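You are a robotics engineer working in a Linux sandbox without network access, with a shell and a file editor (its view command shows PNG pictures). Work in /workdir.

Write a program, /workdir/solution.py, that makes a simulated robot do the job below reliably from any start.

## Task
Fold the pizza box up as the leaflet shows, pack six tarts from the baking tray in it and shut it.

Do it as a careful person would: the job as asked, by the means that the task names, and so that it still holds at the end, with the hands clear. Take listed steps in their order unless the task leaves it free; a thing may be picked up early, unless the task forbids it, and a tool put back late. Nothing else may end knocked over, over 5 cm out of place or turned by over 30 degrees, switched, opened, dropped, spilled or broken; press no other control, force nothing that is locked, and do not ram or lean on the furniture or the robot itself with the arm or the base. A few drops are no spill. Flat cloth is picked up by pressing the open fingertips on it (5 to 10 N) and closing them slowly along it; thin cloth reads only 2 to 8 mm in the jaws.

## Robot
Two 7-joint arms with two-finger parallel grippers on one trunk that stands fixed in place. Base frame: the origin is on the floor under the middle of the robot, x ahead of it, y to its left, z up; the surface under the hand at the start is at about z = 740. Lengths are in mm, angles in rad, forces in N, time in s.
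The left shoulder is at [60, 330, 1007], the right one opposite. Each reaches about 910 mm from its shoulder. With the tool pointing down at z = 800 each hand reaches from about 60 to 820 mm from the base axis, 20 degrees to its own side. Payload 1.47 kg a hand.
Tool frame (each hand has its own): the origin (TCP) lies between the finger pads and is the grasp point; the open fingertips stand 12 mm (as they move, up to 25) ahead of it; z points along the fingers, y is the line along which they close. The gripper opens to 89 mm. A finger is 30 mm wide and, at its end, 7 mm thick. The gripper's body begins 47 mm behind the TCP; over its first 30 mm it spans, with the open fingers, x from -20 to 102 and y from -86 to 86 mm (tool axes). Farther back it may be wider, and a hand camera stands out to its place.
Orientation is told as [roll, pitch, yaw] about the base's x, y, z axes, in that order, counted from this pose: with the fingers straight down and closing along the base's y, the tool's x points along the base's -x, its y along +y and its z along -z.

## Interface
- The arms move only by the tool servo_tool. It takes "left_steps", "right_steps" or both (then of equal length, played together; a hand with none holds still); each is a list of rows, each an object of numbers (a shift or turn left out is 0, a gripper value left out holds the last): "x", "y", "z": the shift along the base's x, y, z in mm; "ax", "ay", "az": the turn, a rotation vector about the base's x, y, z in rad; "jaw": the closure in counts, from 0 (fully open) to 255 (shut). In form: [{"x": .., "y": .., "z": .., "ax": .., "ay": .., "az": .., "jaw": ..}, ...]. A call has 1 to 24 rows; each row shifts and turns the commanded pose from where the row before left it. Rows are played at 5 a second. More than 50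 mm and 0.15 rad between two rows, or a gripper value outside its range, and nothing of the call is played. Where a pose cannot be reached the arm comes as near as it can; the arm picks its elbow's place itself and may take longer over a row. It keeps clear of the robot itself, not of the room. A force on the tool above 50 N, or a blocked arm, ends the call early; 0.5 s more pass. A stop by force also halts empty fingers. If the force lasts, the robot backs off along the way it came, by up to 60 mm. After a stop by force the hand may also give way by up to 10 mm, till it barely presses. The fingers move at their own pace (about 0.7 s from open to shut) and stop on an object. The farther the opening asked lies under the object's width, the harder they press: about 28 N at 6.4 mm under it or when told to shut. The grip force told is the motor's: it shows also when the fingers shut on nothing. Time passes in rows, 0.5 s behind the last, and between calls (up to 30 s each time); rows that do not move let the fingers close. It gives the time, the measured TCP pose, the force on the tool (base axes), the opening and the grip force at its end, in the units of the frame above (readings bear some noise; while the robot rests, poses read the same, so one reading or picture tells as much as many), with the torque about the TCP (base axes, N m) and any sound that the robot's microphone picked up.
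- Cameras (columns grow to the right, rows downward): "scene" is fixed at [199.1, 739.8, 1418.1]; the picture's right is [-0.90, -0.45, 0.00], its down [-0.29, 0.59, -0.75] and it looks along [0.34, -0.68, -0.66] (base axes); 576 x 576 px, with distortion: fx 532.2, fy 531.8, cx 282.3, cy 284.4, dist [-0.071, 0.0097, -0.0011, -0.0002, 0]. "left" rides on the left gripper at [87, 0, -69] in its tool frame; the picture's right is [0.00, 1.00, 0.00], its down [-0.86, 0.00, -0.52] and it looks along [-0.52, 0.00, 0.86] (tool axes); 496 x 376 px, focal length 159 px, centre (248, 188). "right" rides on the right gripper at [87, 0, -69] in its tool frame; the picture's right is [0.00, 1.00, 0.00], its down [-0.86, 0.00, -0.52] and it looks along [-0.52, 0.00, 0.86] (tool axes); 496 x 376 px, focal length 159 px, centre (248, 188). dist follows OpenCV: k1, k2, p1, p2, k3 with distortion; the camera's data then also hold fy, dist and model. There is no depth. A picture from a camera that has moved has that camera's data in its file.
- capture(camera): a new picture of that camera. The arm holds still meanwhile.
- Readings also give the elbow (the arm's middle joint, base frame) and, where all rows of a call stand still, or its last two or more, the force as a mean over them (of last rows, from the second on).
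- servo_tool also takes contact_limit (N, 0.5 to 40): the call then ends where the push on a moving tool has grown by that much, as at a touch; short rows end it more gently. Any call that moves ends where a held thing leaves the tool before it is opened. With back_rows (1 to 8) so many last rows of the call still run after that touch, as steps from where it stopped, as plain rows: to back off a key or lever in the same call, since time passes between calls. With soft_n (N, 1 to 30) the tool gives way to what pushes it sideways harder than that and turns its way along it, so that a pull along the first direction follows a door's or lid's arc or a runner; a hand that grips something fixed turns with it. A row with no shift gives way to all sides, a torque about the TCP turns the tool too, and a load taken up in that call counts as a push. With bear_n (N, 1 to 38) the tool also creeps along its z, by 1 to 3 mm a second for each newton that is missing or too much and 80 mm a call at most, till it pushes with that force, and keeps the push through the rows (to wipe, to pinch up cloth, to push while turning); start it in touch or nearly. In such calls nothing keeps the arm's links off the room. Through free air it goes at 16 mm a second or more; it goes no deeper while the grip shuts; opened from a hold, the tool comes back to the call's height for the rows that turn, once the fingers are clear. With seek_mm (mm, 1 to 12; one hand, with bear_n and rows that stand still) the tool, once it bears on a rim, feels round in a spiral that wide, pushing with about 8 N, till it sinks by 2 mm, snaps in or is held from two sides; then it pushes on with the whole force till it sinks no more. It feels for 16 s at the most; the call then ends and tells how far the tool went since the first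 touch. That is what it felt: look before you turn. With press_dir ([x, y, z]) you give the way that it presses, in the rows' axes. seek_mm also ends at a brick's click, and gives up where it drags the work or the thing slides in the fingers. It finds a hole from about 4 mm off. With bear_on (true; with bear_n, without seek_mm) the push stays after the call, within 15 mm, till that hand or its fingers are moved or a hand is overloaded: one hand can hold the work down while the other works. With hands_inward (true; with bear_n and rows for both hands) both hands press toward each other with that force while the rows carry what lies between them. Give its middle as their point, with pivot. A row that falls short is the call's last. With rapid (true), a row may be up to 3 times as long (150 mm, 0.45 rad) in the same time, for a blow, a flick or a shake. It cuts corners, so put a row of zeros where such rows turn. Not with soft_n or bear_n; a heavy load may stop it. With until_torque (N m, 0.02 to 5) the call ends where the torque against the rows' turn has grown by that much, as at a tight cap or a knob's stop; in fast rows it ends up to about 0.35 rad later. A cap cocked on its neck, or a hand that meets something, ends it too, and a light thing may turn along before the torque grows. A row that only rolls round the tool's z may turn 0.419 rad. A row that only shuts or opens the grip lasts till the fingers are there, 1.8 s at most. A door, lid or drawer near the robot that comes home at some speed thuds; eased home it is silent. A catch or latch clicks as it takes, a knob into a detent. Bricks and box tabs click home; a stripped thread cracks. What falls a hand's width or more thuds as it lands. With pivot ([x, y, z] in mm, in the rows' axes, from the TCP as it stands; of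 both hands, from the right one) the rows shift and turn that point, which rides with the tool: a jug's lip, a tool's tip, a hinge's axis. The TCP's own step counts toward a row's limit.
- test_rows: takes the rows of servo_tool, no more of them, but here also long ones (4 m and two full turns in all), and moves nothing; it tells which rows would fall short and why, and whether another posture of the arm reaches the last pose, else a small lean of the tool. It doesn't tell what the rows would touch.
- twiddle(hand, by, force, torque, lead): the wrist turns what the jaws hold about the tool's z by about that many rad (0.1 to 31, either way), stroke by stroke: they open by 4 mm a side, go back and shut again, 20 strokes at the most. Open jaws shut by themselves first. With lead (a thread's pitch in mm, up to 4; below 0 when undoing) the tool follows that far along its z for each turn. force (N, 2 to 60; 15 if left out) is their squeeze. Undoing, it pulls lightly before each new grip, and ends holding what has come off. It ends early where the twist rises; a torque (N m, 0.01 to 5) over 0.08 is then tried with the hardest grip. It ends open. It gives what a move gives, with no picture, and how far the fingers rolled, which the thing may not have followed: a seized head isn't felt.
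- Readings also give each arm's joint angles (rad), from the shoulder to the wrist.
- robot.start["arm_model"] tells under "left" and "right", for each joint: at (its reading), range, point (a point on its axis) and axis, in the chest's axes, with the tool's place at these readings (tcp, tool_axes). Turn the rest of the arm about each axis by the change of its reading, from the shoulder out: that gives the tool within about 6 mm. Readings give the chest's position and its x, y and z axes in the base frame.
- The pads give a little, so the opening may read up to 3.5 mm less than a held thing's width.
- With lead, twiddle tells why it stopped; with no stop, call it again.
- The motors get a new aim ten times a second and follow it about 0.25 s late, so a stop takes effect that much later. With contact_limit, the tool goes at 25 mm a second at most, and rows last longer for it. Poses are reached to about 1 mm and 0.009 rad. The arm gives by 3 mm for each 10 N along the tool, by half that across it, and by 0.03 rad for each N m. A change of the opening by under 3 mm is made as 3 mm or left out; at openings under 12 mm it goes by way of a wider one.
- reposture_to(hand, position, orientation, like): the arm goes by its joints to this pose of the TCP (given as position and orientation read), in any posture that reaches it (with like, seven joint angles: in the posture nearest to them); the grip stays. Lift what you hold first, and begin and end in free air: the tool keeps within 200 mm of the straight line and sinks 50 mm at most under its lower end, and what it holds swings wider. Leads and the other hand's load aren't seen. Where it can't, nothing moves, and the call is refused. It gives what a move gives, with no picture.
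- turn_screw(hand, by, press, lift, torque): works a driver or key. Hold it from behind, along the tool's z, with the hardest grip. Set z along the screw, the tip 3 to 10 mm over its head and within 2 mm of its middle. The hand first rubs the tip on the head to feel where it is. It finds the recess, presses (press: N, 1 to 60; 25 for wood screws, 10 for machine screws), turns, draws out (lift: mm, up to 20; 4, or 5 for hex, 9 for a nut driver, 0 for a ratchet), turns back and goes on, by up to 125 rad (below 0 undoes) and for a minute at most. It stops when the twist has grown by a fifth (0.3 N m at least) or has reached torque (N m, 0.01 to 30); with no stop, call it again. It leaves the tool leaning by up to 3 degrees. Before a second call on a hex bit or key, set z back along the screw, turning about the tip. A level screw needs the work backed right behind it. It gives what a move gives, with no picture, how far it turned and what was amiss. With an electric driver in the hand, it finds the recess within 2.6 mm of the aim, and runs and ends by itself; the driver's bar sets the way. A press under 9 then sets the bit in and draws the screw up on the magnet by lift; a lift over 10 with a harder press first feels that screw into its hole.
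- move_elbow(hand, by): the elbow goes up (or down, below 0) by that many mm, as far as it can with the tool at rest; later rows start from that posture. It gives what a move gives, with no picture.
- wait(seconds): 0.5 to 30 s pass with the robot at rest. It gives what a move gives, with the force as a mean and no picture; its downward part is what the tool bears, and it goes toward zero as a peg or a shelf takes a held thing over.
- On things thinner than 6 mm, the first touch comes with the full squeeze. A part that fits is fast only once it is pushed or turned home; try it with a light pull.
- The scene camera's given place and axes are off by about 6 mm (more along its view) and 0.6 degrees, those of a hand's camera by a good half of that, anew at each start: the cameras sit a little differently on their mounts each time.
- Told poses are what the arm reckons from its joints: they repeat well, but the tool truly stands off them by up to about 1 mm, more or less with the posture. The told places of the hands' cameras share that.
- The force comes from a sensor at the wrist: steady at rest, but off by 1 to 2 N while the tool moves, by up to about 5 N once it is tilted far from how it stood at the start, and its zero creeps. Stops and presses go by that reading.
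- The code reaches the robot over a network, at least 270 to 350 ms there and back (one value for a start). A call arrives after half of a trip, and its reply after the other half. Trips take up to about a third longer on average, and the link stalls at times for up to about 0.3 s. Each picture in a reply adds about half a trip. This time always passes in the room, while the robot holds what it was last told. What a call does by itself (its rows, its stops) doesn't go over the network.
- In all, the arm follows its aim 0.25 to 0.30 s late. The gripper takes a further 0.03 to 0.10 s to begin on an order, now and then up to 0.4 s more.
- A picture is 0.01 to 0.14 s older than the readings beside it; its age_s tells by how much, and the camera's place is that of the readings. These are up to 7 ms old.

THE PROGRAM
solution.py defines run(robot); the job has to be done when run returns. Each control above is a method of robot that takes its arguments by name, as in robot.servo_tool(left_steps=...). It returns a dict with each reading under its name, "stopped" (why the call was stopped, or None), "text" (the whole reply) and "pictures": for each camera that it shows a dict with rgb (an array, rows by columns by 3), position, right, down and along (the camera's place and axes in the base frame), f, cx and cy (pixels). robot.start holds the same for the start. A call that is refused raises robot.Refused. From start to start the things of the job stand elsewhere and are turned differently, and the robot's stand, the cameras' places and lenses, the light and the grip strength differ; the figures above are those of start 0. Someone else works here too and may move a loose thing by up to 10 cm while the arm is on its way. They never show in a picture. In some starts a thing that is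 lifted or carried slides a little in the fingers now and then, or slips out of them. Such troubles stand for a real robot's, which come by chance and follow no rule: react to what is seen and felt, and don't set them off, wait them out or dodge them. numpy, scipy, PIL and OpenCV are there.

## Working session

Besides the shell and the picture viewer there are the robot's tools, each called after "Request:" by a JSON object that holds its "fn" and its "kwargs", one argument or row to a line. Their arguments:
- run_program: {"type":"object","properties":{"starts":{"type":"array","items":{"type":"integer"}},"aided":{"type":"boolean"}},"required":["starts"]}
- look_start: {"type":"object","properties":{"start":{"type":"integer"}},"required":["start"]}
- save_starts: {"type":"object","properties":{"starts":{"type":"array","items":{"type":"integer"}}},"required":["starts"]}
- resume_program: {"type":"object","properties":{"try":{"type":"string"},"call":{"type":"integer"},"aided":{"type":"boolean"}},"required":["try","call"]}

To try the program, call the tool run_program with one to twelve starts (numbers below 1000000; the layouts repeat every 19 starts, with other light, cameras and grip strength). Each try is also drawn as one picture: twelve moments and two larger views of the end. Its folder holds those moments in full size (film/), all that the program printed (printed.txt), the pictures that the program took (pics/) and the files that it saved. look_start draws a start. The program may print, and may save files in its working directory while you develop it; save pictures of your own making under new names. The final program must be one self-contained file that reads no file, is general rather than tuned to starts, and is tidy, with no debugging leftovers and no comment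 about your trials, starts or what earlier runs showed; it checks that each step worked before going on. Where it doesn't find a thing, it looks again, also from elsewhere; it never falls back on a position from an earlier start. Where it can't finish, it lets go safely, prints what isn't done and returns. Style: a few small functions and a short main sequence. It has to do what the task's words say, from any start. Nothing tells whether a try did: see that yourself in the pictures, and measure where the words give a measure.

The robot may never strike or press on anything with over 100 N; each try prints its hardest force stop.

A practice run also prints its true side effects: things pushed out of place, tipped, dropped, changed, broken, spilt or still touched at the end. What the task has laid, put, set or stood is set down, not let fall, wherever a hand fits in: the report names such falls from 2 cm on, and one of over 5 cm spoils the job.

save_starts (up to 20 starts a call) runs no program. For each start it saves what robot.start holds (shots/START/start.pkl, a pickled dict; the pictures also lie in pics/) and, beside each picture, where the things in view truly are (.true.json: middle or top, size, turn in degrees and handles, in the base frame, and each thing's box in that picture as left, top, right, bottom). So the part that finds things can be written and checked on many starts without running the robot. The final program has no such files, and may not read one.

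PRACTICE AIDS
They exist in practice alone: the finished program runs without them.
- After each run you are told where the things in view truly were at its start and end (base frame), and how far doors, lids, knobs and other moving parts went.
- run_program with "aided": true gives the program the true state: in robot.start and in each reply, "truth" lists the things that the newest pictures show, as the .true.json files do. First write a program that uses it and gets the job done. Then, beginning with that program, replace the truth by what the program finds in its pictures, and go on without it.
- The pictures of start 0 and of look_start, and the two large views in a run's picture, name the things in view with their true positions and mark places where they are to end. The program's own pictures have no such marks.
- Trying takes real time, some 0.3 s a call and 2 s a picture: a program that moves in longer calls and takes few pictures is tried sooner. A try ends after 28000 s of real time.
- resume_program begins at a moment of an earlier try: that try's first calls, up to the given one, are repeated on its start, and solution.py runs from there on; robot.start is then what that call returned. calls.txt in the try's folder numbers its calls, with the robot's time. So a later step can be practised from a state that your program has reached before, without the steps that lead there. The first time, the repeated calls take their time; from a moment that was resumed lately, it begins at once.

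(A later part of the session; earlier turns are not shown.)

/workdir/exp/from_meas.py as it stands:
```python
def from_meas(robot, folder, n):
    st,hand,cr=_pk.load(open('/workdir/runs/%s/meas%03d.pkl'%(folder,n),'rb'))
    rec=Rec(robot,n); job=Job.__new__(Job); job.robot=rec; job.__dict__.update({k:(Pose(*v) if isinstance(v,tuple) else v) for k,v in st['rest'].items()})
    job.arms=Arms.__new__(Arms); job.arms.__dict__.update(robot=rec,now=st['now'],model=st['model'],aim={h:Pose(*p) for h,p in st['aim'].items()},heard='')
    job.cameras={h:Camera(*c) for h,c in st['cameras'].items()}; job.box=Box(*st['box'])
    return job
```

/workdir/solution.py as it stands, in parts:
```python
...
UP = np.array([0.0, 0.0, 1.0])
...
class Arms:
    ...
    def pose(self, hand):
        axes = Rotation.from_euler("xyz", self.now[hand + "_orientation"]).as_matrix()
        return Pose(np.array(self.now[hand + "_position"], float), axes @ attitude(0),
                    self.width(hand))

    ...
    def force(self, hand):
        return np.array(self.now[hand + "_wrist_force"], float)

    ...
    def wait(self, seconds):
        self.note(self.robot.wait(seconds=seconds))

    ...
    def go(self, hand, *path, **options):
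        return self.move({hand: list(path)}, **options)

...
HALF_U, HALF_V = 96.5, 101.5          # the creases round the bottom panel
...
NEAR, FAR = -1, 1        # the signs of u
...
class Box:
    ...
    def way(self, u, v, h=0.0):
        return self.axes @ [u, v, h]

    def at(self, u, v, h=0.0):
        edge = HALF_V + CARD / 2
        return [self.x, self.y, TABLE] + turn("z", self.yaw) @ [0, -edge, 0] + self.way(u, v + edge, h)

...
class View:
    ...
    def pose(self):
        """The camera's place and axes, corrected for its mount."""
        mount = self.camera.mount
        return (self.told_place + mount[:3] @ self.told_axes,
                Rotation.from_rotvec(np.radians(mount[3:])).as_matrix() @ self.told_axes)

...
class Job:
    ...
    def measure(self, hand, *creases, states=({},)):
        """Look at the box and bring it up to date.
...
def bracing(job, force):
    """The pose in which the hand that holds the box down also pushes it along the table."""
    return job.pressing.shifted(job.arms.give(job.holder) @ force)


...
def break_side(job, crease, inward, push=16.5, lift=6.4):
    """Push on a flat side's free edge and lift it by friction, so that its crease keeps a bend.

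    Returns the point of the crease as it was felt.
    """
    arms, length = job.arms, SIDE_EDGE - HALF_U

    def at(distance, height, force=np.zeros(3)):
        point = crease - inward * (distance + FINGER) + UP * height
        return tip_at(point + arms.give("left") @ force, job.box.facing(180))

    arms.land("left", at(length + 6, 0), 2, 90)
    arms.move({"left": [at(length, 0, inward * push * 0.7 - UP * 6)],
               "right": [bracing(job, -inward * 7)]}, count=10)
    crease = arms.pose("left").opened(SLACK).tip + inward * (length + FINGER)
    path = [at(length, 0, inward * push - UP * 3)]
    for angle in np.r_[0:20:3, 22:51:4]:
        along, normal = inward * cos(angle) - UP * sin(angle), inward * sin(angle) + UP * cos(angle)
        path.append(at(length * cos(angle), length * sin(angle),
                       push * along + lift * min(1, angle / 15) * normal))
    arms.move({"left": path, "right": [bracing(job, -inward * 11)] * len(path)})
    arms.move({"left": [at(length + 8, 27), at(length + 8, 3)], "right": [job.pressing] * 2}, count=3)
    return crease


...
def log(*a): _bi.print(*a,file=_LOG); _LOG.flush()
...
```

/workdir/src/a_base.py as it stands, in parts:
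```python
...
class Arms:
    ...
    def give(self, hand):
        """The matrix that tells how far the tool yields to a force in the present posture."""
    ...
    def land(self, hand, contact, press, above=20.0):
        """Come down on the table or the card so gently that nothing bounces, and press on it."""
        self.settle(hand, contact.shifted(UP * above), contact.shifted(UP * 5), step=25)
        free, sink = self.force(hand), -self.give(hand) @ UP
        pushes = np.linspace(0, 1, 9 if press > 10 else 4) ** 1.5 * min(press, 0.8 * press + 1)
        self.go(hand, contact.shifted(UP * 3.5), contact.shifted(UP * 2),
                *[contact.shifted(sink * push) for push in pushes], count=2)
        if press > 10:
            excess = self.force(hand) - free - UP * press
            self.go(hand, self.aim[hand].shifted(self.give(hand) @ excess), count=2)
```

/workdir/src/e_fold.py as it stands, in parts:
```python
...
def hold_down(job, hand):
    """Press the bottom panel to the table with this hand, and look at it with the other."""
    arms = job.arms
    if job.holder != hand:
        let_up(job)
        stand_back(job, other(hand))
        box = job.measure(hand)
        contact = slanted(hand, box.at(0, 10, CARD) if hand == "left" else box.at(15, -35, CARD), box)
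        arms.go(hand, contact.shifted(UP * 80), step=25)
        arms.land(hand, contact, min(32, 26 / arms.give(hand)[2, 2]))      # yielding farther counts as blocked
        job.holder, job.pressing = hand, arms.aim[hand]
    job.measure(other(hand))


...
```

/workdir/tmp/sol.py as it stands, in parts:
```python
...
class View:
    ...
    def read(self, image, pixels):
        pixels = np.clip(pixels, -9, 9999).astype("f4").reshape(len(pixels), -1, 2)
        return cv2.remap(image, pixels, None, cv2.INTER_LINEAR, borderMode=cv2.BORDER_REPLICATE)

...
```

Request:
{"fn": "resume_program", "kwargs": {
  "try": "134_start240032",
  "call": 81,
  "aided": true
}}

```text
start 240032: the program ran to its end; ended at 210 s after 15 calls; force stops 0; side effects: pizza box is still touched; picture: runs/135_start240032/film.png
truly, at the start (base frame, mm): pizza box middle [607.0, 254.0, 741.0], turned 11.0 degrees; tart middle [660.0, -112.0, 754.0], turned -98.0 degrees; pizza box inside top [606.0, 256.0, 743.0], turned 11.0 degrees; tart middle [744.0, -111.0, 754.0], turned 16.0 degrees; tart middle [658.0, -29.0, 754.0], turned -155.0 degrees; tart middle [574.0, -31.0, 754.0], turned 91.0 degrees; tart middle [576.0, -114.0, 754.0], turned 148.0 degrees; tart middle [742.0, -28.0, 754.0], turned -41.0 degrees; pizza box left side middle [490.0, 231.0, 741.0], turned to 0.0 degrees (shut 90.0, open 0.0); pizza box left back ear middle [466.0, 352.0, 741.0], turned to 0.0 degrees (shut 90.0, open 0.0); pizza box left front ear middle [514.0, 107.0, 741.0], turned to -0.0 degrees (shut 90.0, open 0.0); rinse arm middle [655.0, -260.0, 762.0], turned 0.0 degrees; baking tray middle [659.0, -71.0, 744.0], turned 91.0 degrees; pizza box back wall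 middle [583.0, 376.0, 741.0], turned to -0.0 degrees (shut 90.0, open 0.0); wash nozzle middle [545.0, -415.0, 764.0], turned -90.0 degrees; pizza box front wall middle [631.0, 132.0, 741.0], turned to -0.0 degrees (shut 90.0, open 0.0)
truly, at the end (base frame, mm): pizza box middle [510.0, 263.0, 741.0], turned -13.0 degrees; pizza box inside top [510.0, 264.0, 743.0], turned -13.0 degrees; tart middle [744.0, -111.0, 754.0], turned 16.0 degrees; pizza box right side middle [626.0, 237.0, 742.0], turned to 0.1 degrees (shut 90.0, open 0.0); pizza box front wall middle [483.0, 141.0, 742.0], turned to 0.3 degrees (shut 90.0, open 0.0); pizza box wall top middle [477.0, 116.0, 742.0], turned to 0.0 degrees (shut 90.0, open 0.0); pizza box left side middle [416.0, 284.0, 764.0], turned to 90.2 degrees (shut 90.0, open 0.0); pizza box inner wall middle [472.0, 91.0, 742.0], turned to 0.0 degrees (shut 90.0, open 0.0); pizza box right front ear middle [599.0, 113.0, 742.0], turned to 0.1 degrees (shut 90.0, open 0.0); pizza box right back ear middle [653.0, 357.0, 742.0], turned to 0.3 degrees (shut 90.0, open 0.0); pizza box left front ear middle [377.0, 165.0, 764.0], turned to -25.2 degrees (shut 90.0, open 0.0); pizza box back wall middle [537.0, 384.0, 741.0], turned to 0.0 degrees (shut 90.0, open 0.0); pizza box left back ear middle [432.0, 404.0, 764.0], turned to -25.3 degrees (shut 90.0, open 0.0); pizza box leaflet middle [914.0, 190.0, 873.0], turned -90.0 degrees; pizza box right lid wing middle [671.0, 479.0, 742.0], turned to 0.1 degrees (shut 90.0, open 0.0); pizza box lid middle [563.0, 500.0, 741.0], turned to -0.0 degrees (shut 90.0, open 0.0)
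truly, parts that move: pizza box left side turns from 90 (shut) to 0 (open) degrees: 0 at the start, 0 to 151.6 on the way, 90.2 at the end; pizza box left back ear turns from 90 (shut) to 0 (open) degrees: 0 at the start, -48.6 to 0.2 on the way, -25.3 at the end; pizza box left front ear turns from 90 (shut) to 0 (open) degrees: -0 at the start, -48.6 to -0 on the way, -25.2 at the end; pizza box back wall turns from 90 (shut) to 0 (open) degrees: -0 at the start, -0 to 0.1 on the way, 0 at the end; pizza box front wall turns from 90 (shut) to 0 (open) degrees: -0 at the start, -0 to 0.3 on the way, 0.3 at the end; pizza box wall top turns from 90 (shut) to 0 (open) degrees: 0 at the start, 0 to 0 on the way, 0 at the end; pizza box inner wall turns from 90 (shut) to 0 (open) degrees: 0 at the start, 0 to 0 on the way, 0 at the end; pizza box lid turns from 90 (shut) to 0 (open) degrees: -0 at the start, -0 to -0 on the way, -0 at the end
```

```bash
cd /workdir && d=$(ls -d runs/135*); cut -c1-190 $d/log.txt | head -60
```

```text
82  L 545,390,891 F0,0,0 w7.9    T(660,-112,754) T(744,-111,754) T(658,-29,754) T(574,-31,754) T(576,-114,754) T(742,-28,754) LF=-25 LS=90 box=510,265,741,y-13,t0
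83 cap left    
   MEAS left 509.9,264.3,y-13.3  err -0.1 -0.7 -0.3 ('side', 1)=0 q0.79
give R [[120. -53.  28.]
 [-53.  81.  28.]
 [ 28.  28.  93.]]
pressing [507.4 204.1 749.1] [510.2 211.2 769.8]
84  L 668,227,770 F0,1,0 w7.9    
85  L 668,226,765 F1,0,3 w7.9    
86  L 661,228,765 F7,-2,11 w7.9 R 512,210,769 F-6,4,22 w8.3    
87  L 661,228,765 F12,-3,4 w7.9 R 513,210,770 F-10,6,22 w9.4    
       [513.2, 210.0, 770.0] [-0.012, 0.813, -1.798] [0.387, 0.927, 0.623, 1.644, 1.122, 0.028, -1.838] [0.3, 0.3, 0.05]
88  L 661,228,767 F14,-3,-1 w7.9 R 513,209,770 F-11,5,22 w9.4    RS=3 box=510,264,741,y-13,t0
       [513.1, 209.9, 770.0] [-0.014, 0.814, -1.796] [0.387, 0.925, 0.621, 1.646, 1.121, 0.031, -1.836] [0.28, 0.32, 0.1]
89  L 660,229,772 F15,-3,-2 w7.9 R 513,209,770 F-11,5,22 w9.7    RS=9 box=509,264,741,y-13,t0
       [513.0, 209.8, 770.0] [-0.014, 0.814, -1.796] [0.387, 0.925, 0.621, 1.646, 1.121, 0.031, -1.836] [0.3, 0.32, 0.11]
90  L 651,232,770 F0,0,0 w7.9 R 517,206,770 F0,-1,2 w7.6 STOP row 2 (right): held thing left tool; comman   RS=0 box=510,263,741,y-13,t0
91  L 651,232,773 F0,0,0 w7.9 R 517,206,770 F-8,2,25 w8.6    
       [517.7, 206.1, 770.0] [0.004, 0.815, -1.787] [0.372, 0.93, 0.632, 1.646, 1.112, 0.021, -1.847] [0.2, 0.19, 0.07]
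92  L 648,233,777 F0,0,0 w7.9 R 517,206,769 F-8,2,25 w8.6    
       [517.9, 206.0, 769.9] [0.0, 0.817, -1.789] [0.368, 0.932, 0.635, 1.646, 1.112, 0.023, -1.848] [0.2, 0.2, 0.09]
93  L 643,233,781 F0,0,0 w7.9 R 517,206,769 F-8,2,25 w8.6    
       [517.9, 206.0, 769.9] [0.0, 0.817, -1.789] [0.368, 0.932, 0.635, 1.646, 1.112, 0.023, -1.848] [0.2, 0.19, 0.07]
94  L 639,235,785 F0,1,0 w7.9 R 518,206,769 F-8,2,25 w8.6    
       [518.0, 206.0, 769.9] [0.0, 0.817, -1.789] [0.368, 0.932, 0.635, 1.646, 1.112, 0.023, -1.848] [0.19, 0.2, 0.09]
95  L 634,235,788 F0,0,0 w7.9 R 518,206,769 F-8,2,24 w8.6    
       [518.0, 206.0, 769.9] [0.0, 0.817, -1.789] [0.368, 0.932, 0.635, 1.646, 1.112, 0.023, -1.85] [0.21, 0.19, 0.1]
96  L 669,226,768 F0,0,0 w7.9 R 516,206,770 F1,-4,27 w8.3    
```

```bash
cd /workdir && cat > exp/side2.py <<'E'
def run(robot):
    job=from_meas(robot,'134_start240032',81); arms=job.arms
    box=job.measure('left',('side',FAR))
    try: break_side(job,box.at(HALF_U,0),box.way(-1,0))
    except Trouble as t: log(t)
E
./mk "KEEP=False" && cat exp/from_meas.py exp/side2.py >> solution.py && sed -i 's/bracing(job, -inward \* 11)\]/bracing(job, -inward * 8.5)]/' solution.py && grep -n "inward \* 8.5" solution.py
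```

```text
831:    arms.move({"left": path, "right": [bracing(job, -inward * 8.5)] * len(path)})
```

Request:
{"fn": "resume_program", "kwargs": {
  "try": "134_start240032",
  "call": 81,
  "aided": true
}}

```text
start 240032: the program ran to its end; ended at 199 s after 6 calls; force stops 1, the hardest at 50 N; side effects: pizza box is still touched; picture: runs/136_start240032/film.png
truly, at the start (base frame, mm): pizza box middle [607.0, 254.0, 741.0], turned 11.0 degrees; tart middle [660.0, -112.0, 754.0], turned -98.0 degrees; pizza box inside top [606.0, 256.0, 743.0], turned 11.0 degrees; tart middle [744.0, -111.0, 754.0], turned 16.0 degrees; tart middle [658.0, -29.0, 754.0], turned -155.0 degrees; tart middle [574.0, -31.0, 754.0], turned 91.0 degrees; tart middle [576.0, -114.0, 754.0], turned 148.0 degrees; tart middle [742.0, -28.0, 754.0], turned -41.0 degrees; pizza box left side middle [490.0, 231.0, 741.0], turned to 0.0 degrees (shut 90.0, open 0.0); pizza box left back ear middle [466.0, 352.0, 741.0], turned to 0.0 degrees (shut 90.0, open 0.0); pizza box left front ear middle [514.0, 107.0, 741.0], turned to -0.0 degrees (shut 90.0, open 0.0); rinse arm middle [655.0, -260.0, 762.0], turned 0.0 degrees; baking tray middle [659.0, -71.0, 744.0], turned 91.0 degrees; pizza box back wall middle [583.0, 376.0, 741.0], turned to -0.0 degrees (shut 90.0, open 0.0); wash nozzle middle [545.0, -415.0, 764.0], turned -90.0 degrees; pizza box front wall middle [631.0, 132.0, 741.0], turned to -0.0 degrees (shut 90.0, open 0.0)
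truly, at the end (base frame, mm): pizza box middle [506.0, 265.0, 741.0], turned -12.0 degrees; pizza box inside top [507.0, 266.0, 743.0], turned -12.0 degrees; tart middle [744.0, -111.0, 754.0], turned 16.0 degrees; pizza box right side middle [623.0, 239.0, 741.0], turned to 0.0 degrees (shut 90.0, open 0.0); pizza box front wall middle [480.0, 143.0, 742.0], turned to 0.5 degrees (shut 90.0, open 0.0); pizza box wall top middle [474.0, 118.0, 742.0], turned to 0.0 degrees (shut 90.0, open 0.0); pizza box left side middle [412.0, 285.0, 764.0], turned to 90.2 degrees (shut 90.0, open 0.0); pizza box inner wall middle [469.0, 93.0, 742.0], turned to 0.0 degrees (shut 90.0, open 0.0); pizza box right front ear middle [595.0, 115.0, 742.0], turned to 0.1 degrees (shut 90.0, open 0.0); pizza box right back ear middle [649.0, 360.0, 742.0], turned to 0.3 degrees (shut 90.0, open 0.0); pizza box left front ear middle [374.0, 167.0, 764.0], turned to -25.2 degrees (shut 90.0, open 0.0); pizza box back wall middle [533.0, 386.0, 741.0], turned to 0.0 degrees (shut 90.0, open 0.0); pizza box left back ear middle [427.0, 406.0, 764.0], turned to -25.3 degrees (shut 90.0, open 0.0); pizza box leaflet middle [914.0, 190.0, 873.0], turned -90.0 degrees; pizza box right lid wing middle [666.0, 482.0, 742.0], turned to 0.0 degrees (shut 90.0, open 0.0); pizza box lid middle [558.0, 502.0, 741.0], turned to -0.0 degrees (shut 90.0, open 0.0)
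truly, parts that move: pizza box left side turns from 90 (shut) to 0 (open) degrees: 0 at the start, 0 to 90.4 on the way, 90.2 at the end; pizza box left back ear turns from 90 (shut) to 0 (open) degrees: 0 at the start, -25.3 to 0 on the way, -25.3 at the end; pizza box left front ear turns from 90 (shut) to 0 (open) degrees: -0 at the start, -25.3 to -0 on the way, -25.2 at the end; pizza box back wall turns from 90 (shut) to 0 (open) degrees: -0 at the start, -0 to 0.1 on the way, 0 at the end; pizza box front wall turns from 90 (shut) to 0 (open) degrees: -0 at the start, -0 to 0.5 on the way, 0.5 at the end; pizza box wall top turns from 90 (shut) to 0 (open) degrees: 0 at the start, 0 to 0 on the way, 0 at the end; pizza box right side turns from 90 (shut) to 0 (open) degrees: 0.1 at the start, 0 to 0.1 on the way, 0 at the end; pizza box inner wall turns from 90 (shut) to 0 (open) degrees: 0 at the start, 0 to 0 on the way, 0 at the end
```

```bash
cd /workdir && d=$(ls -d runs/136*); cut -c1-190 $d/log.txt | head -60
```

```text
82  L 544,390,890 F0,0,0 w7.9    T(660,-112,754) T(744,-111,754) T(658,-29,754) T(574,-31,754) T(576,-114,754) T(742,-28,754) LF=-25 LS=90 box=510,265,741,y-13,t0
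83 cap left    
   MEAS left 510.4,264.0,y-13.3  err 0.4 -1.0 -0.3 ('side', 1)=-2 q0.79
84  L 668,227,770 F0,0,0 w7.9    
85  L 669,226,764 F-1,1,3 w7.9    
86  L 661,228,765 F6,-1,10 w7.9 R 512,210,770 F-6,4,22 w8.3    
87  L 658,230,775 F0,0,0 w7.9 R 512,209,770 F0,0,1 w7.6 STOP row 10 (right): force on tool passed its li   box=506,265,741,y-12,t0
a move was stopped: stopped in row 10 (right hand): the force on the tool passed its limit at 50 N (the readings are from after the stop); the commanded pose is now the measured one
```

```bash
cd /workdir && cat > exp/side3.py <<'E'
def run(robot):
    job=from_meas(robot,'134_start240032',81); arms=job.arms
    box=job.box
    try:
        for extra in (3,6,9,12,15,18):
            for br in (0,11):
                f=-UP*extra+box.way(br,0)
                arms.go('right',bracing(job,f),count=3); arms.wait(1)
                log('   extra',extra,'brace',br,'F',arms.force('right'),'dev',arms.aim['right'].tcp-arms.pose('right').tcp,np.linalg.norm(arms.aim['right'].tcp-arms.pose('right').tcp).round(1))
    except Trouble as t: log(t)
E
./mk "KEEP=False" && cat exp/from_meas.py exp/side3.py >> solution.py
```

```text
(no output)
```

Request:
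{"fn": "resume_program", "kwargs": {
  "try": "134_start240032",
  "call": 81
}}

```text
start 240032: the program ran to its end; ended at 222 s after 24 calls; force stops 0; side effects: pizza box is still touched; picture: runs/137_start240032/film.png
truly, at the start (base frame, mm): pizza box middle [607.0, 254.0, 741.0], turned 11.0 degrees; tart middle [660.0, -112.0, 754.0], turned -98.0 degrees; pizza box inside top [606.0, 256.0, 743.0], turned 11.0 degrees; tart middle [744.0, -111.0, 754.0], turned 16.0 degrees; tart middle [658.0, -29.0, 754.0], turned -155.0 degrees; tart middle [574.0, -31.0, 754.0], turned 91.0 degrees; tart middle [576.0, -114.0, 754.0], turned 148.0 degrees; tart middle [742.0, -28.0, 754.0], turned -41.0 degrees; pizza box left side middle [490.0, 231.0, 741.0], turned to 0.0 degrees (shut 90.0, open 0.0); pizza box left back ear middle [466.0, 352.0, 741.0], turned to 0.0 degrees (shut 90.0, open 0.0); pizza box left front ear middle [514.0, 107.0, 741.0], turned to -0.0 degrees (shut 90.0, open 0.0); rinse arm middle [655.0, -260.0, 762.0], turned 0.0 degrees; baking tray middle [659.0, -71.0, 744.0], turned 91.0 degrees; pizza box back wall middle [583.0, 376.0, 741.0], turned to -0.0 degrees (shut 90.0, open 0.0); wash nozzle middle [545.0, -415.0, 764.0], turned -90.0 degrees; pizza box front wall middle [631.0, 132.0, 741.0], turned to -0.0 degrees (shut 90.0, open 0.0)
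truly, at the end (base frame, mm): pizza box middle [513.0, 263.0, 741.0], turned -13.0 degrees; tart middle [660.0, -112.0, 754.0], turned -98.0 degrees; pizza box inside top [513.0, 264.0, 743.0], turned -13.0 degrees; tart middle [744.0, -111.0, 754.0], turned 16.0 degrees; tart middle [658.0, -29.0, 754.0], turned -155.0 degrees; tart middle [574.0, -31.0, 754.0], turned 91.0 degrees; tart middle [576.0, -114.0, 754.0], turned 148.0 degrees; tart middle [742.0, -28.0, 754.0], turned -41.0 degrees; pizza box front wall middle [484.0, 142.0, 742.0], turned to 0.1 degrees (shut 90.0, open 0.0); pizza box wall top middle [478.0, 116.0, 742.0], turned to 0.0 degrees (shut 90.0, open 0.0); pizza box right side middle [629.0, 235.0, 742.0], turned to 0.2 degrees (shut 90.0, open 0.0); pizza box left side middle [419.0, 285.0, 764.0], turned to 90.3 degrees (shut 90.0, open 0.0); pizza box inner wall middle [472.0, 92.0, 742.0], turned to -0.0 degrees (shut 90.0, open 0.0); pizza box right front ear middle [599.0, 112.0, 742.0], turned to 0.1 degrees (shut 90.0, open 0.0); pizza box left back ear middle [436.0, 405.0, 764.0], turned to -25.2 degrees (shut 90.0, open 0.0); pizza box left front ear middle [379.0, 167.0, 764.0], turned to -25.2 degrees (shut 90.0, open 0.0)
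truly, parts that move: pizza box left side turns from 90 (shut) to 0 (open) degrees: 0 at the start, 0 to 90.4 on the way, 90.3 at the end; pizza box left back ear turns from 90 (shut) to 0 (open) degrees: 0 at the start, -25.3 to 0 on the way, -25.2 at the end; pizza box left front ear turns from 90 (shut) to 0 (open) degrees: -0 at the start, -25.3 to -0 on the way, -25.2 at the end; pizza box back wall turns from 90 (shut) to 0 (open) degrees: -0 at the start, -0 to -0 on the way, -0 at the end; pizza box front wall turns from 90 (shut) to 0 (open) degrees: -0 at the start, -0 to 0.1 on the way, 0.1 at the end; pizza box wall top turns from 90 (shut) to 0 (open) degrees: 0 at the start, 0 to 0 on the way, 0 at the end; pizza box right side turns from 90 (shut) to 0 (open) degrees: 0.1 at the start, 0.1 to 0.2 on the way, 0.2 at the end; pizza box inner wall turns from 90 (shut) to 0 (open) degrees: 0 at the start, 0 to 0 on the way, -0 at the end
```

```bash
cd /workdir && d=$(ls -d runs/137*); grep -v wait $d/log.txt | cut -c1-190 | head -60
```

```text
82  R 510,211,769 F-1,2,26 w7.6    
   extra 3 brace 0 F [-1.   2.1 26.5] dev [ -3.4  -7.7 -23.6] 25.1
84  R 516,207,769 F-8,3,25 w9.4    
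   extra 3 brace 11 F [-7.9  4.2 25.1] dev [  4.6 -11.7 -21.3] 24.7
86  R 513,208,769 F1,-2,30 w7.9    
   extra 6 brace 0 F [ 1.1 -2.  30.3] dev [ -7.9  -5.8 -26.4] 28.1
88  R 516,207,769 F-7,5,27 w8.6    
   extra 6 brace 11 F [-6.4  5.2 27.1] dev [  3.7 -12.3 -23.9] 27.2
90  R 513,207,769 F2,0,32 w7.9    
   extra 9 brace 0 F [ 2.   0.1 31.9] dev [ -8.6  -6.3 -29. ] 30.9
92  R 516,206,769 F-8,4,31 w8.3    
   extra 9 brace 11 F [-7.5  3.9 31.2] dev [  2.9 -12.9 -26.8] 29.8
94  R 513,207,769 F2,-1,36 w7.9    
   extra 12 brace 0 F [ 2.  -0.8 36.3] dev [ -9.5  -6.7 -31.8] 33.8
96  R 516,206,769 F-7,4,34 w8.3    
   extra 12 brace 11 F [-7.   3.9 34.5] dev [  2.1 -13.3 -29.3] 32.2
98  R 513,207,769 F2,-1,40 w7.9    
   extra 15 brace 0 F [ 1.8 -1.2 39.6] dev [-10.3  -7.2 -34.4] 36.7
100  R 516,206,769 F-7,4,37 w8.3    
   extra 15 brace 11 F [-7.1  4.  36.5] dev [  1.1 -13.8 -32. ] 34.9
102  R 513,207,769 F2,-1,41 w7.9    
   extra 18 brace 0 F [ 1.8 -0.7 41.4] dev [-11.   -7.9 -37.2] 39.6
104  R 516,206,769 F-7,3,41 w8.3    
   extra 18 brace 11 F [-6.9  3.3 40.3] dev [  0.4 -14.5 -34.7] 37.6
```

```bash
cd /workdir && grep -l -i "block" runs/*/log.txt runs/*/printed.txt 2>/dev/null | head -20; grep -i -h -B3 "block" runs/*/log.txt | cut -c1-260 | tail -40
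```

```text
runs/075_start6/log.txt
runs/075_start6/printed.txt
93  L 317,367,769 F0,0,0 w8.0    
94  L 318,368,765 F-0,0,4 w8.0    
95  L 323,367,765 F-12,5,7 w7.6 R 474,274,768 F8,-2,32 w10.8    
96  L 341,364,802 F0,0,0 w8.0 R 473,275,769 F1,0,1 w8.0 STOP row 16 (right): arm was blocked; commanded    LS=22
PRINT Letting go: a move was stopped: stopped in row 16 (right hand): the arm was blocked; the commanded pose is now the measured one
```

```bash
cd /workdir && for f in runs/{091,093,094,097,101,108,117,118,133}_*/log.txt; do echo -n "$(echo $f | cut -d/ -f2 | sed s/_start/:/) "; awk '/=== STEP 1/,/=== STEP 2/' $f | grep -E "L .* R .*([LR]S=[45][0-9]|STOP)" | grep -oE " R [0-9,]+ F[-0-9,]+|STOP" | tr '\n' ' '; echo; done
```

```text
091:1006  R 446,243,770 F10,-3,27  R 450,241,770 F-11,6,26 
091:14  R 436,169,769 F11,-2,31  R 440,167,769 F-9,7,30 
091:15 
091:16 
091:17 
091:18  R 443,235,769 F9,-4,28  R 447,234,769 F-11,7,26 
093:20  R 437,163,769 F11,-2,31  R 441,162,769 F-10,6,31 
093:23  R 489,92,769 F7,-3,35  R 491,92,769 F-12,6,30 
093:25  R 470,279,769 F12,-4,25  R 475,276,769 F-11,5,24 
093:34  R 489,161,769 F12,-2,30  R 495,157,770 F-8,8,28 
093:35  R 446,121,771 F11,-3,33  R 447,120,771 F1,0,4 STOP  R 449,119,771 F-8,8,33 
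093:36  R 441,171,769 F11,-2,32  R 445,169,769 F-10,7,32 
094:34  R 489,162,770 F11,-3,30  R 492,161,770 F-8,7,28 
097:1900 
097:1904  R 492,93,770 F9,-4,35  R 496,92,770 F-9,6,31 
101:1900  R 448,105,769 F9,-2,31  R 452,104,769 F-10,5,30 
101:1904  R 501,88,771 F1,-1,1 STOP  R 500,89,770 F10,-3,30  R 504,88,770 F-10,4,28 
101:1911  R 453,280,770 F9,-7,24  R 457,279,770 F-12,5,21 
101:3006  R 488,89,769 F9,-4,32  R 491,89,770 F-9,5,28 
101:3015  R 496,206,770 F10,-3,28  R 500,204,770 F-11,5,26 
101:700051  R 472,166,770 F11,-5,32  R 476,164,770 F-9,8,29 
108:3008  R 468,278,770 F8,-4,23  R 473,277,770 F-13,5,22 
117:240013 
117:240016 
117:240023 
117:35 
118:240017 
133:240025  R 439,177,769 F10,-1,33  R 441,176,770 F-2,0,5 STOP  R 444,175,769 F-12,6,35 
133:240032  R 508,211,769 F10,-5,25  R 516,205,770 F-1,-2,3 STOP  R 510,207,769 F-11,5,26 
133:240037  R 503,153,770 F8,-3,30  R 507,151,769 F-11,5,30 
133:240040  R 486,208,770 F11,-3,27  R 487,208,769 F-13,6,26 
```

```bash
cd /workdir && for r in 093_start35 101_start1904 133_start240025; do echo $r; awk '/=== STEP 1/,/=== STEP 2/' runs/$r/log.txt | grep -B4 -A3 STOP | cut -c1-170; done
```

```text
093_start35
50  L 297,228,771 F0,0,0 w9.2    
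51  L 298,228,765 F0,1,5 w8.8    
52  L 304,225,765 F-11,4,8 w9.2 R 447,120,771 F8,1,32 w9.5    
53  L 319,221,801 F-16,6,11 w9.2 R 446,121,771 F11,-3,33 w10.5    LS=52 box=452,175,741,y-19,t0
54  L 297,229,768 F0,0,0 w9.2 R 447,120,771 F1,0,4 w7.5 STOP row 6 (right): held thing left tool; comman   LS=22
55  L 296,227,768 F0,0,0 w9.2 R 447,120,771 F1,2,34 w8.2    
56  L 312,275,769 F0,0,0 w9.2 R 446,121,771 F7,-2,36 w9.2    
57  L 377,252,795 F-6,2,1 w9.2    LS=120
101_start1904
78 cap left    
   MEAS left 500.2,143.9,y-11.3  err 1.2 -0.1 0.7 ('side', -1)=1 q0.88
79  L 340,174,770 F0,0,0 w8.0 q 0.7 -0.0 -0.2 2.8 -0.0 0.4 0.3    
80  L 340,175,765 F1,-1,2 w8.0 q 0.7 -0.0 -0.2 2.8 -0.0 0.4 0.3    
81  L 346,174,764 F0,0,0 w8.0 q 0.7 -0.0 -0.2 2.8 -0.0 0.4 0.3 R 501,88,771 F1,-1,1 w7.5 q 0.6 0.6 0.1 2.0 1.8 0.5 -2.4 STOP row 9 (right): force on tool passed its lim  
PRINT Letting go: a move was stopped: stopped in row 9 (right hand): the force on the tool passed its limit at 50 N (the readings are from after the stop); the commanded 
82  L 346,174,767 F-1,0,0 w8.0 q 0.7 -0.0 -0.2 2.8 -0.0 0.4 0.3    box=499,143,741,y-12,t0
83  L 345,174,990 F-1,0,0 w8.0 q 0.7 -0.5 -0.1 2.4 -0.1 1.2 0.4    
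133_start240025
62  L 291,284,770 F0,0,0 w8.0    
63  L 291,283,765 F-1,0,3 w7.6    
64  L 298,280,765 F-9,4,6 w8.0 R 441,176,769 F6,0,33 w9.6    
65  L 314,274,800 F-15,8,11 w8.4 R 439,177,769 F10,-1,33 w10.4    LS=52
66  L 290,282,768 F0,0,0 w8.0 R 441,176,770 F-2,0,5 w7.6 STOP row 6 (right): held thing left tool; comman   LS=23 box=447,232,741,y-19,t0
67  L 290,283,768 F0,0,0 w8.0 R 441,176,770 F-2,0,37 w8.0    
68  L 307,330,768 F0,0,0 w8.0 R 440,177,769 F5,-3,38 w9.6    
69  L 371,307,795 F-5,3,0 w8.0    LS=121 box=446,232,741,y-19,t0
```

```bash
cd /workdir && python3 - <<'E'
p='src/a_base.py'; s=open(p).read()
s=s.replace('''        if press > 10:
            excess =''','''        for _ in range(2 if press > 10 else 0):
            excess =''')
open(p,'w').write(s)
p='src/e_fold.py'; s=open(p).read()
s=s.replace("min(32, 26 / arms.give(hand)[2, 2]))      #","min(30, 28 / arms.give(hand)[2, 2]))      #")
open(p,'w').write(s)
E
./mk "KEEP=False" "RESUME=('133_start240032',1)" "STOP=2"
```

```text
(no output)
```

Request:
{"fn": "resume_program", "kwargs": {
  "try": "133_start240032",
  "call": 54,
  "aided": true
}}

```text
start 240032: the program ran to its end; ended at 234 s after 46 calls; force stops 0; side effects: pizza box is still touched; picture: runs/138_start240032/film.png
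truly, at the start (base frame, mm): pizza box middle [607.0, 254.0, 741.0], turned 11.0 degrees; tart middle [660.0, -112.0, 754.0], turned -98.0 degrees; pizza box inside top [606.0, 256.0, 743.0], turned 11.0 degrees; tart middle [744.0, -111.0, 754.0], turned 16.0 degrees; tart middle [658.0, -29.0, 754.0], turned -155.0 degrees; tart middle [574.0, -31.0, 754.0], turned 91.0 degrees; tart middle [576.0, -114.0, 754.0], turned 148.0 degrees; tart middle [742.0, -28.0, 754.0], turned -41.0 degrees; pizza box left side middle [490.0, 231.0, 741.0], turned to 0.0 degrees (shut 90.0, open 0.0); pizza box left back ear middle [466.0, 352.0, 741.0], turned to 0.0 degrees (shut 90.0, open 0.0); pizza box left front ear middle [514.0, 107.0, 741.0], turned to -0.0 degrees (shut 90.0, open 0.0); rinse arm middle [655.0, -260.0, 762.0], turned 0.0 degrees; baking tray middle [659.0, -71.0, 744.0], turned 91.0 degrees; pizza box back wall middle [583.0, 376.0, 741.0], turned to -0.0 degrees (shut 90.0, open 0.0); wash nozzle middle [545.0, -415.0, 764.0], turned -90.0 degrees; pizza box front wall middle [631.0, 132.0, 741.0], turned to -0.0 degrees (shut 90.0, open 0.0)
truly, at the end (base frame, mm): pizza box middle [510.0, 264.0, 741.0], turned -13.0 degrees; tart middle [660.0, -112.0, 754.0], turned -98.0 degrees; pizza box inside top [510.0, 266.0, 743.0], turned -13.0 degrees; tart middle [744.0, -111.0, 754.0], turned 16.0 degrees; tart middle [658.0, -29.0, 754.0], turned -155.0 degrees; tart middle [742.0, -28.0, 754.0], turned -41.0 degrees; pizza box front wall middle [482.0, 143.0, 742.0], turned to 0.0 degrees (shut 90.0, open 0.0); pizza box right side middle [602.0, 243.0, 764.0], turned to 95.0 degrees (shut 90.0, open 0.0); pizza box wall top middle [476.0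, 118.0, 742.0], turned to 0.0 degrees (shut 90.0, open 0.0); pizza box right front ear middle [593.0, 122.0, 766.0], turned to -41.4 degrees (shut 90.0, open 0.0); pizza box left side middle [416.0, 286.0, 764.0], turned to 91.3 degrees (shut 90.0, open 0.0); pizza box inner wall middle [470.0, 93.0, 742.0], turned to -0.0 degrees (shut 90.0, open 0.0); pizza box left front ear middle [375.0, 169.0, 764.0], turned to -28.9 degrees (shut 90.0, open 0.0); pizza box back wall middle [538.0, 385.0, 742.0], turned to 0.1 degrees (shut 90.0, open 0.0); pizza box right back ear middle [645.0, 353.0, 765.0], turned to -41.4 degrees (shut 90.0, open 0.0); pizza box left back ear middle [432.0, 406.0, 764.0], turned to -28.9 degrees (shut 90.0, open 0.0)
truly, parts that move: pizza box left side turns from 90 (shut) to 0 (open) degrees: 0 at the start, 0 to 153.2 on the way, 91.3 at the end; pizza box left back ear turns from 90 (shut) to 0 (open) degrees: 0 at the start, -54.3 to 0.2 on the way, -28.9 at the end; pizza box left front ear turns from 90 (shut) to 0 (open) degrees: -0 at the start, -54.3 to -0 on the way, -28.9 at the end; pizza box back wall turns from 90 (shut) to 0 (open) degrees: -0 at the start, -0 to 0.1 on the way, 0.1 at the end; pizza box front wall turns from 90 (shut) to 0 (open) degrees: -0 at the start, -0 to -0 on the way, 0 at the end; pizza box wall top turns from 90 (shut) to 0 (open) degrees: 0 at the start, 0 to 0 on the way, 0 at the end; pizza box inner wall turns from 90 (shut) to 0 (open) degrees: 0 at the start, 0 to 0 on the way, -0 at the end; pizza box lid turns from 90 (shut) to 0 (open) degrees: -0 at the start, -0 to -0 on the way, -0 at the end
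```

```bash
cd /workdir && d=$(ls -d runs/138*); sed -n '/^59 /,$p' $d/log.txt | grep -E " R |STOP|PRINT" | cut -c1-150 | head -40
```

```text
59  R 514,208,776 F0,0,0 w9.4    
60  R 511,210,770 F1,0,24 w9.4    
61  R 511,209,770 F1,1,27 w9.4    
62  R 511,210,770 F0,0,26 w9.4    
69  L 358,299,765 F-11,4,7 w7.9 R 509,210,770 F6,-2,26 w8.6    
70  L 375,295,801 F-15,5,11 w7.9 R 508,211,769 F9,-3,26 w9.7    LS=54
71  L 349,300,768 F0,0,0 w7.9 R 509,210,769 F-1,1,25 w7.6    LS=24
72  L 361,349,767 F0,0,0 w7.9 R 508,211,769 F5,-4,28 w8.6    
80  R 509,210,769 F-1,2,25 w7.6    
87  L 662,228,764 F6,-1,10 w7.9 R 512,210,769 F-7,4,26 w8.3    
88  L 646,232,799 F15,-4,10 w7.9 R 512,209,769 F-12,5,26 w9.7    RS=49
89  L 670,226,767 F0,0,0 w7.9 R 511,210,769 F-1,0,27 w7.6    RS=21
90  L 681,275,767 F0,0,0 w7.9 R 512,210,769 F-8,4,27 w8.6    
98  R 511,210,769 F0,0,26 w7.6    
```

```bash
cd /workdir && sed -i 's/min(30, 28 \/ arms.give/min(31, 28 \/ arms.give/' src/e_fold.py && cat src/*.py > solution.py && cp solution.py clean_v5.py && awk 'length>112{print FILENAME": "FNR": "length}' solution.py; python3 -m pyflakes solution.py 2>&1 | head; python3 -c "import ast;ast.parse(open('solution.py').read())"; diff clean_v4.py solution.py
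```

```text
python3.13: No module named pyflakes
239c239
<         if press > 10:
---
>         for _ in range(2 if press > 10 else 0):
248c248
< SIDE_EDGE, EAR_CREASE = 142.0, 98.5
---
> SIDE_EDGE, WING_EDGE, EAR_CREASE = 142.0, 129.6, 98.5
280,281c280,281
<     wing = [(91.4, 153.5), (98.5, 154), (106.4, 159), (115.4, 169), (122.4, 180), (129.6, 193.5),
<             (129.6, 320.5), (91.4, 334)]
---
>     wing = [(91.4, 153.5), (98.5, 154), (106.4, 159), (115.4, 169), (122.4, 180), (WING_EDGE, 193.5),
>             (WING_EDGE, 320.5), (91.4, 334)]
788c788
<         arms.land(hand, contact, min(32, 26 / arms.give(hand)[2, 2]))      # yielding farther counts as blocked
---
>         arms.land(hand, contact, min(31, 28 / arms.give(hand)[2, 2]))      # yielding farther counts as blocked
1034a1035
> RAISED = 22.0            # at this angle of the back wall, the hand has room under the lid
1118c1119
<         if box.fold("back") > 22:
---
>         if box.fold("back") > RAISED:
1150,1152c1151,1153
< BENDS = (Bend(("wing", FAR), (118.4, 275, -70), 146, 8, 86, (46, 30)),
<          Bend(("wing", NEAR), (-119.4, 290, 60), 146, 8, 86, (-10, -2)),
<          Bend("flap", (0, FLAP_EDGE - 18, 0), 115, 0.5, 60, (25, 25)))
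---
> WINGS = (Bend(("wing", FAR), (118.4, 275, -70), 146, 5, 86, (46, 30)),
>          Bend(("wing", NEAR), (-119.4, 290, 60), 146, 5, 86, (-10, -2)))
> FLAP = Bend("flap", (0, FLAP_EDGE - 18, 0), 115, 0.5, 60, (25, 25))
1181,1188c1182,1190
< def fold_wings_and_flap(job):
<     for bend in BENDS:
<         for _ in attempts("a wing or the flap does not stay folded", 4):
<             if job.box.fold(bend.name) > bend.rest - 12:
<                 break
<             job.arms.go_home("left")
<             carry(job, *lid_place(job), bend.yaws[0])
<             job.measure("left", "back", bend.name)
---
> def fold_panel(job, bend):
>     for _ in attempts("a wing or the flap does not stay folded", 4):
>         if job.box.fold(bend.name) > bend.rest - 12:
>             return
>         if job.box.fold("back") < RAISED:
>             raise_lid(job)
>         job.arms.go_home("left")
>         carry(job, *lid_place(job), bend.yaws[0])
>         if job.measure("left", "back", bend.name).fold("back") > RAISED:
1192a1195,1234
> def press_wing(job, name, top):
>     """Roll a standing wing over by its free edge. The lid sinks to the table, which then backs it."""
>     arms, flat = job.arms, job.box.folded({"back": 0.0, "lid": 0.0})
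> 
>     def on_edge(angle, push):
>         edge = flat.folded({name: angle}).on(name, name[1] * WING_EDGE, 245) + UP * CARD / 2 * abs(cos(angle))
>         return tip_at(edge - arms.give("left") @ UP * push, flat.facing(180))
> 
>     above = on_edge(88, 0).shifted(UP * (150 if job.box.fold("back") > 8 else 50))
>     arms.settle("left", above.shifted(UP * 50), above)
>     arms.go("left", on_edge(88, 0), step=12)
>     arms.go("left", *[on_edge(angle, 8) for angle in np.linspace(88, top, 10)], count=2)
>     arms.wait(5)
>     arms.go("left", *[on_edge(angle, push) for angle, push in ((135, 6), (120, 4), (105, 3), (92, 2))], count=2)
>     arms.go("left", above, step=15)
>     job.box = flat
> 
> 
> def square_wing(job, name):
>     """A pinched wing springs back to just short of square, where it would land on the side wall."""
>     for attempt in attempts("a wing does not stand square"):
>         press_wing(job, name, 156 + 3 * attempt)
>         if job.measure("left", "back", name).fold(name) > 84:
>             return
> 
> 
> def fold_wings(job):
>     for wing in WINGS:
>         fold_panel(job, wing)
>     job.arms.go_home("left")
>     carry(job, *lid_place(job), 15)
>     job.measure("left", "back")
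>     for wing in WINGS:
>         square_wing(job, wing.name)
> 
> 
> def fold_flap(job):
>     fold_panel(job, FLAP)
> 
> 
1355c1397,1398
<     arms.go("left", *[pushing_lid(box, *stage) for stage in stages], count=3)
---
>     if not arms.go("left", *[pushing_lid(box, *stage) for stage in stages], count=3, touch=20):
>         raise Trouble("the lid catches on something")
1459c1502
<          ("raise the back wall", raise_lid), ("fold the wings and the flap", fold_wings_and_flap),
---
>          ("raise the back wall", raise_lid), ("fold the wings", fold_wings), ("fold the flap", fold_flap),
```

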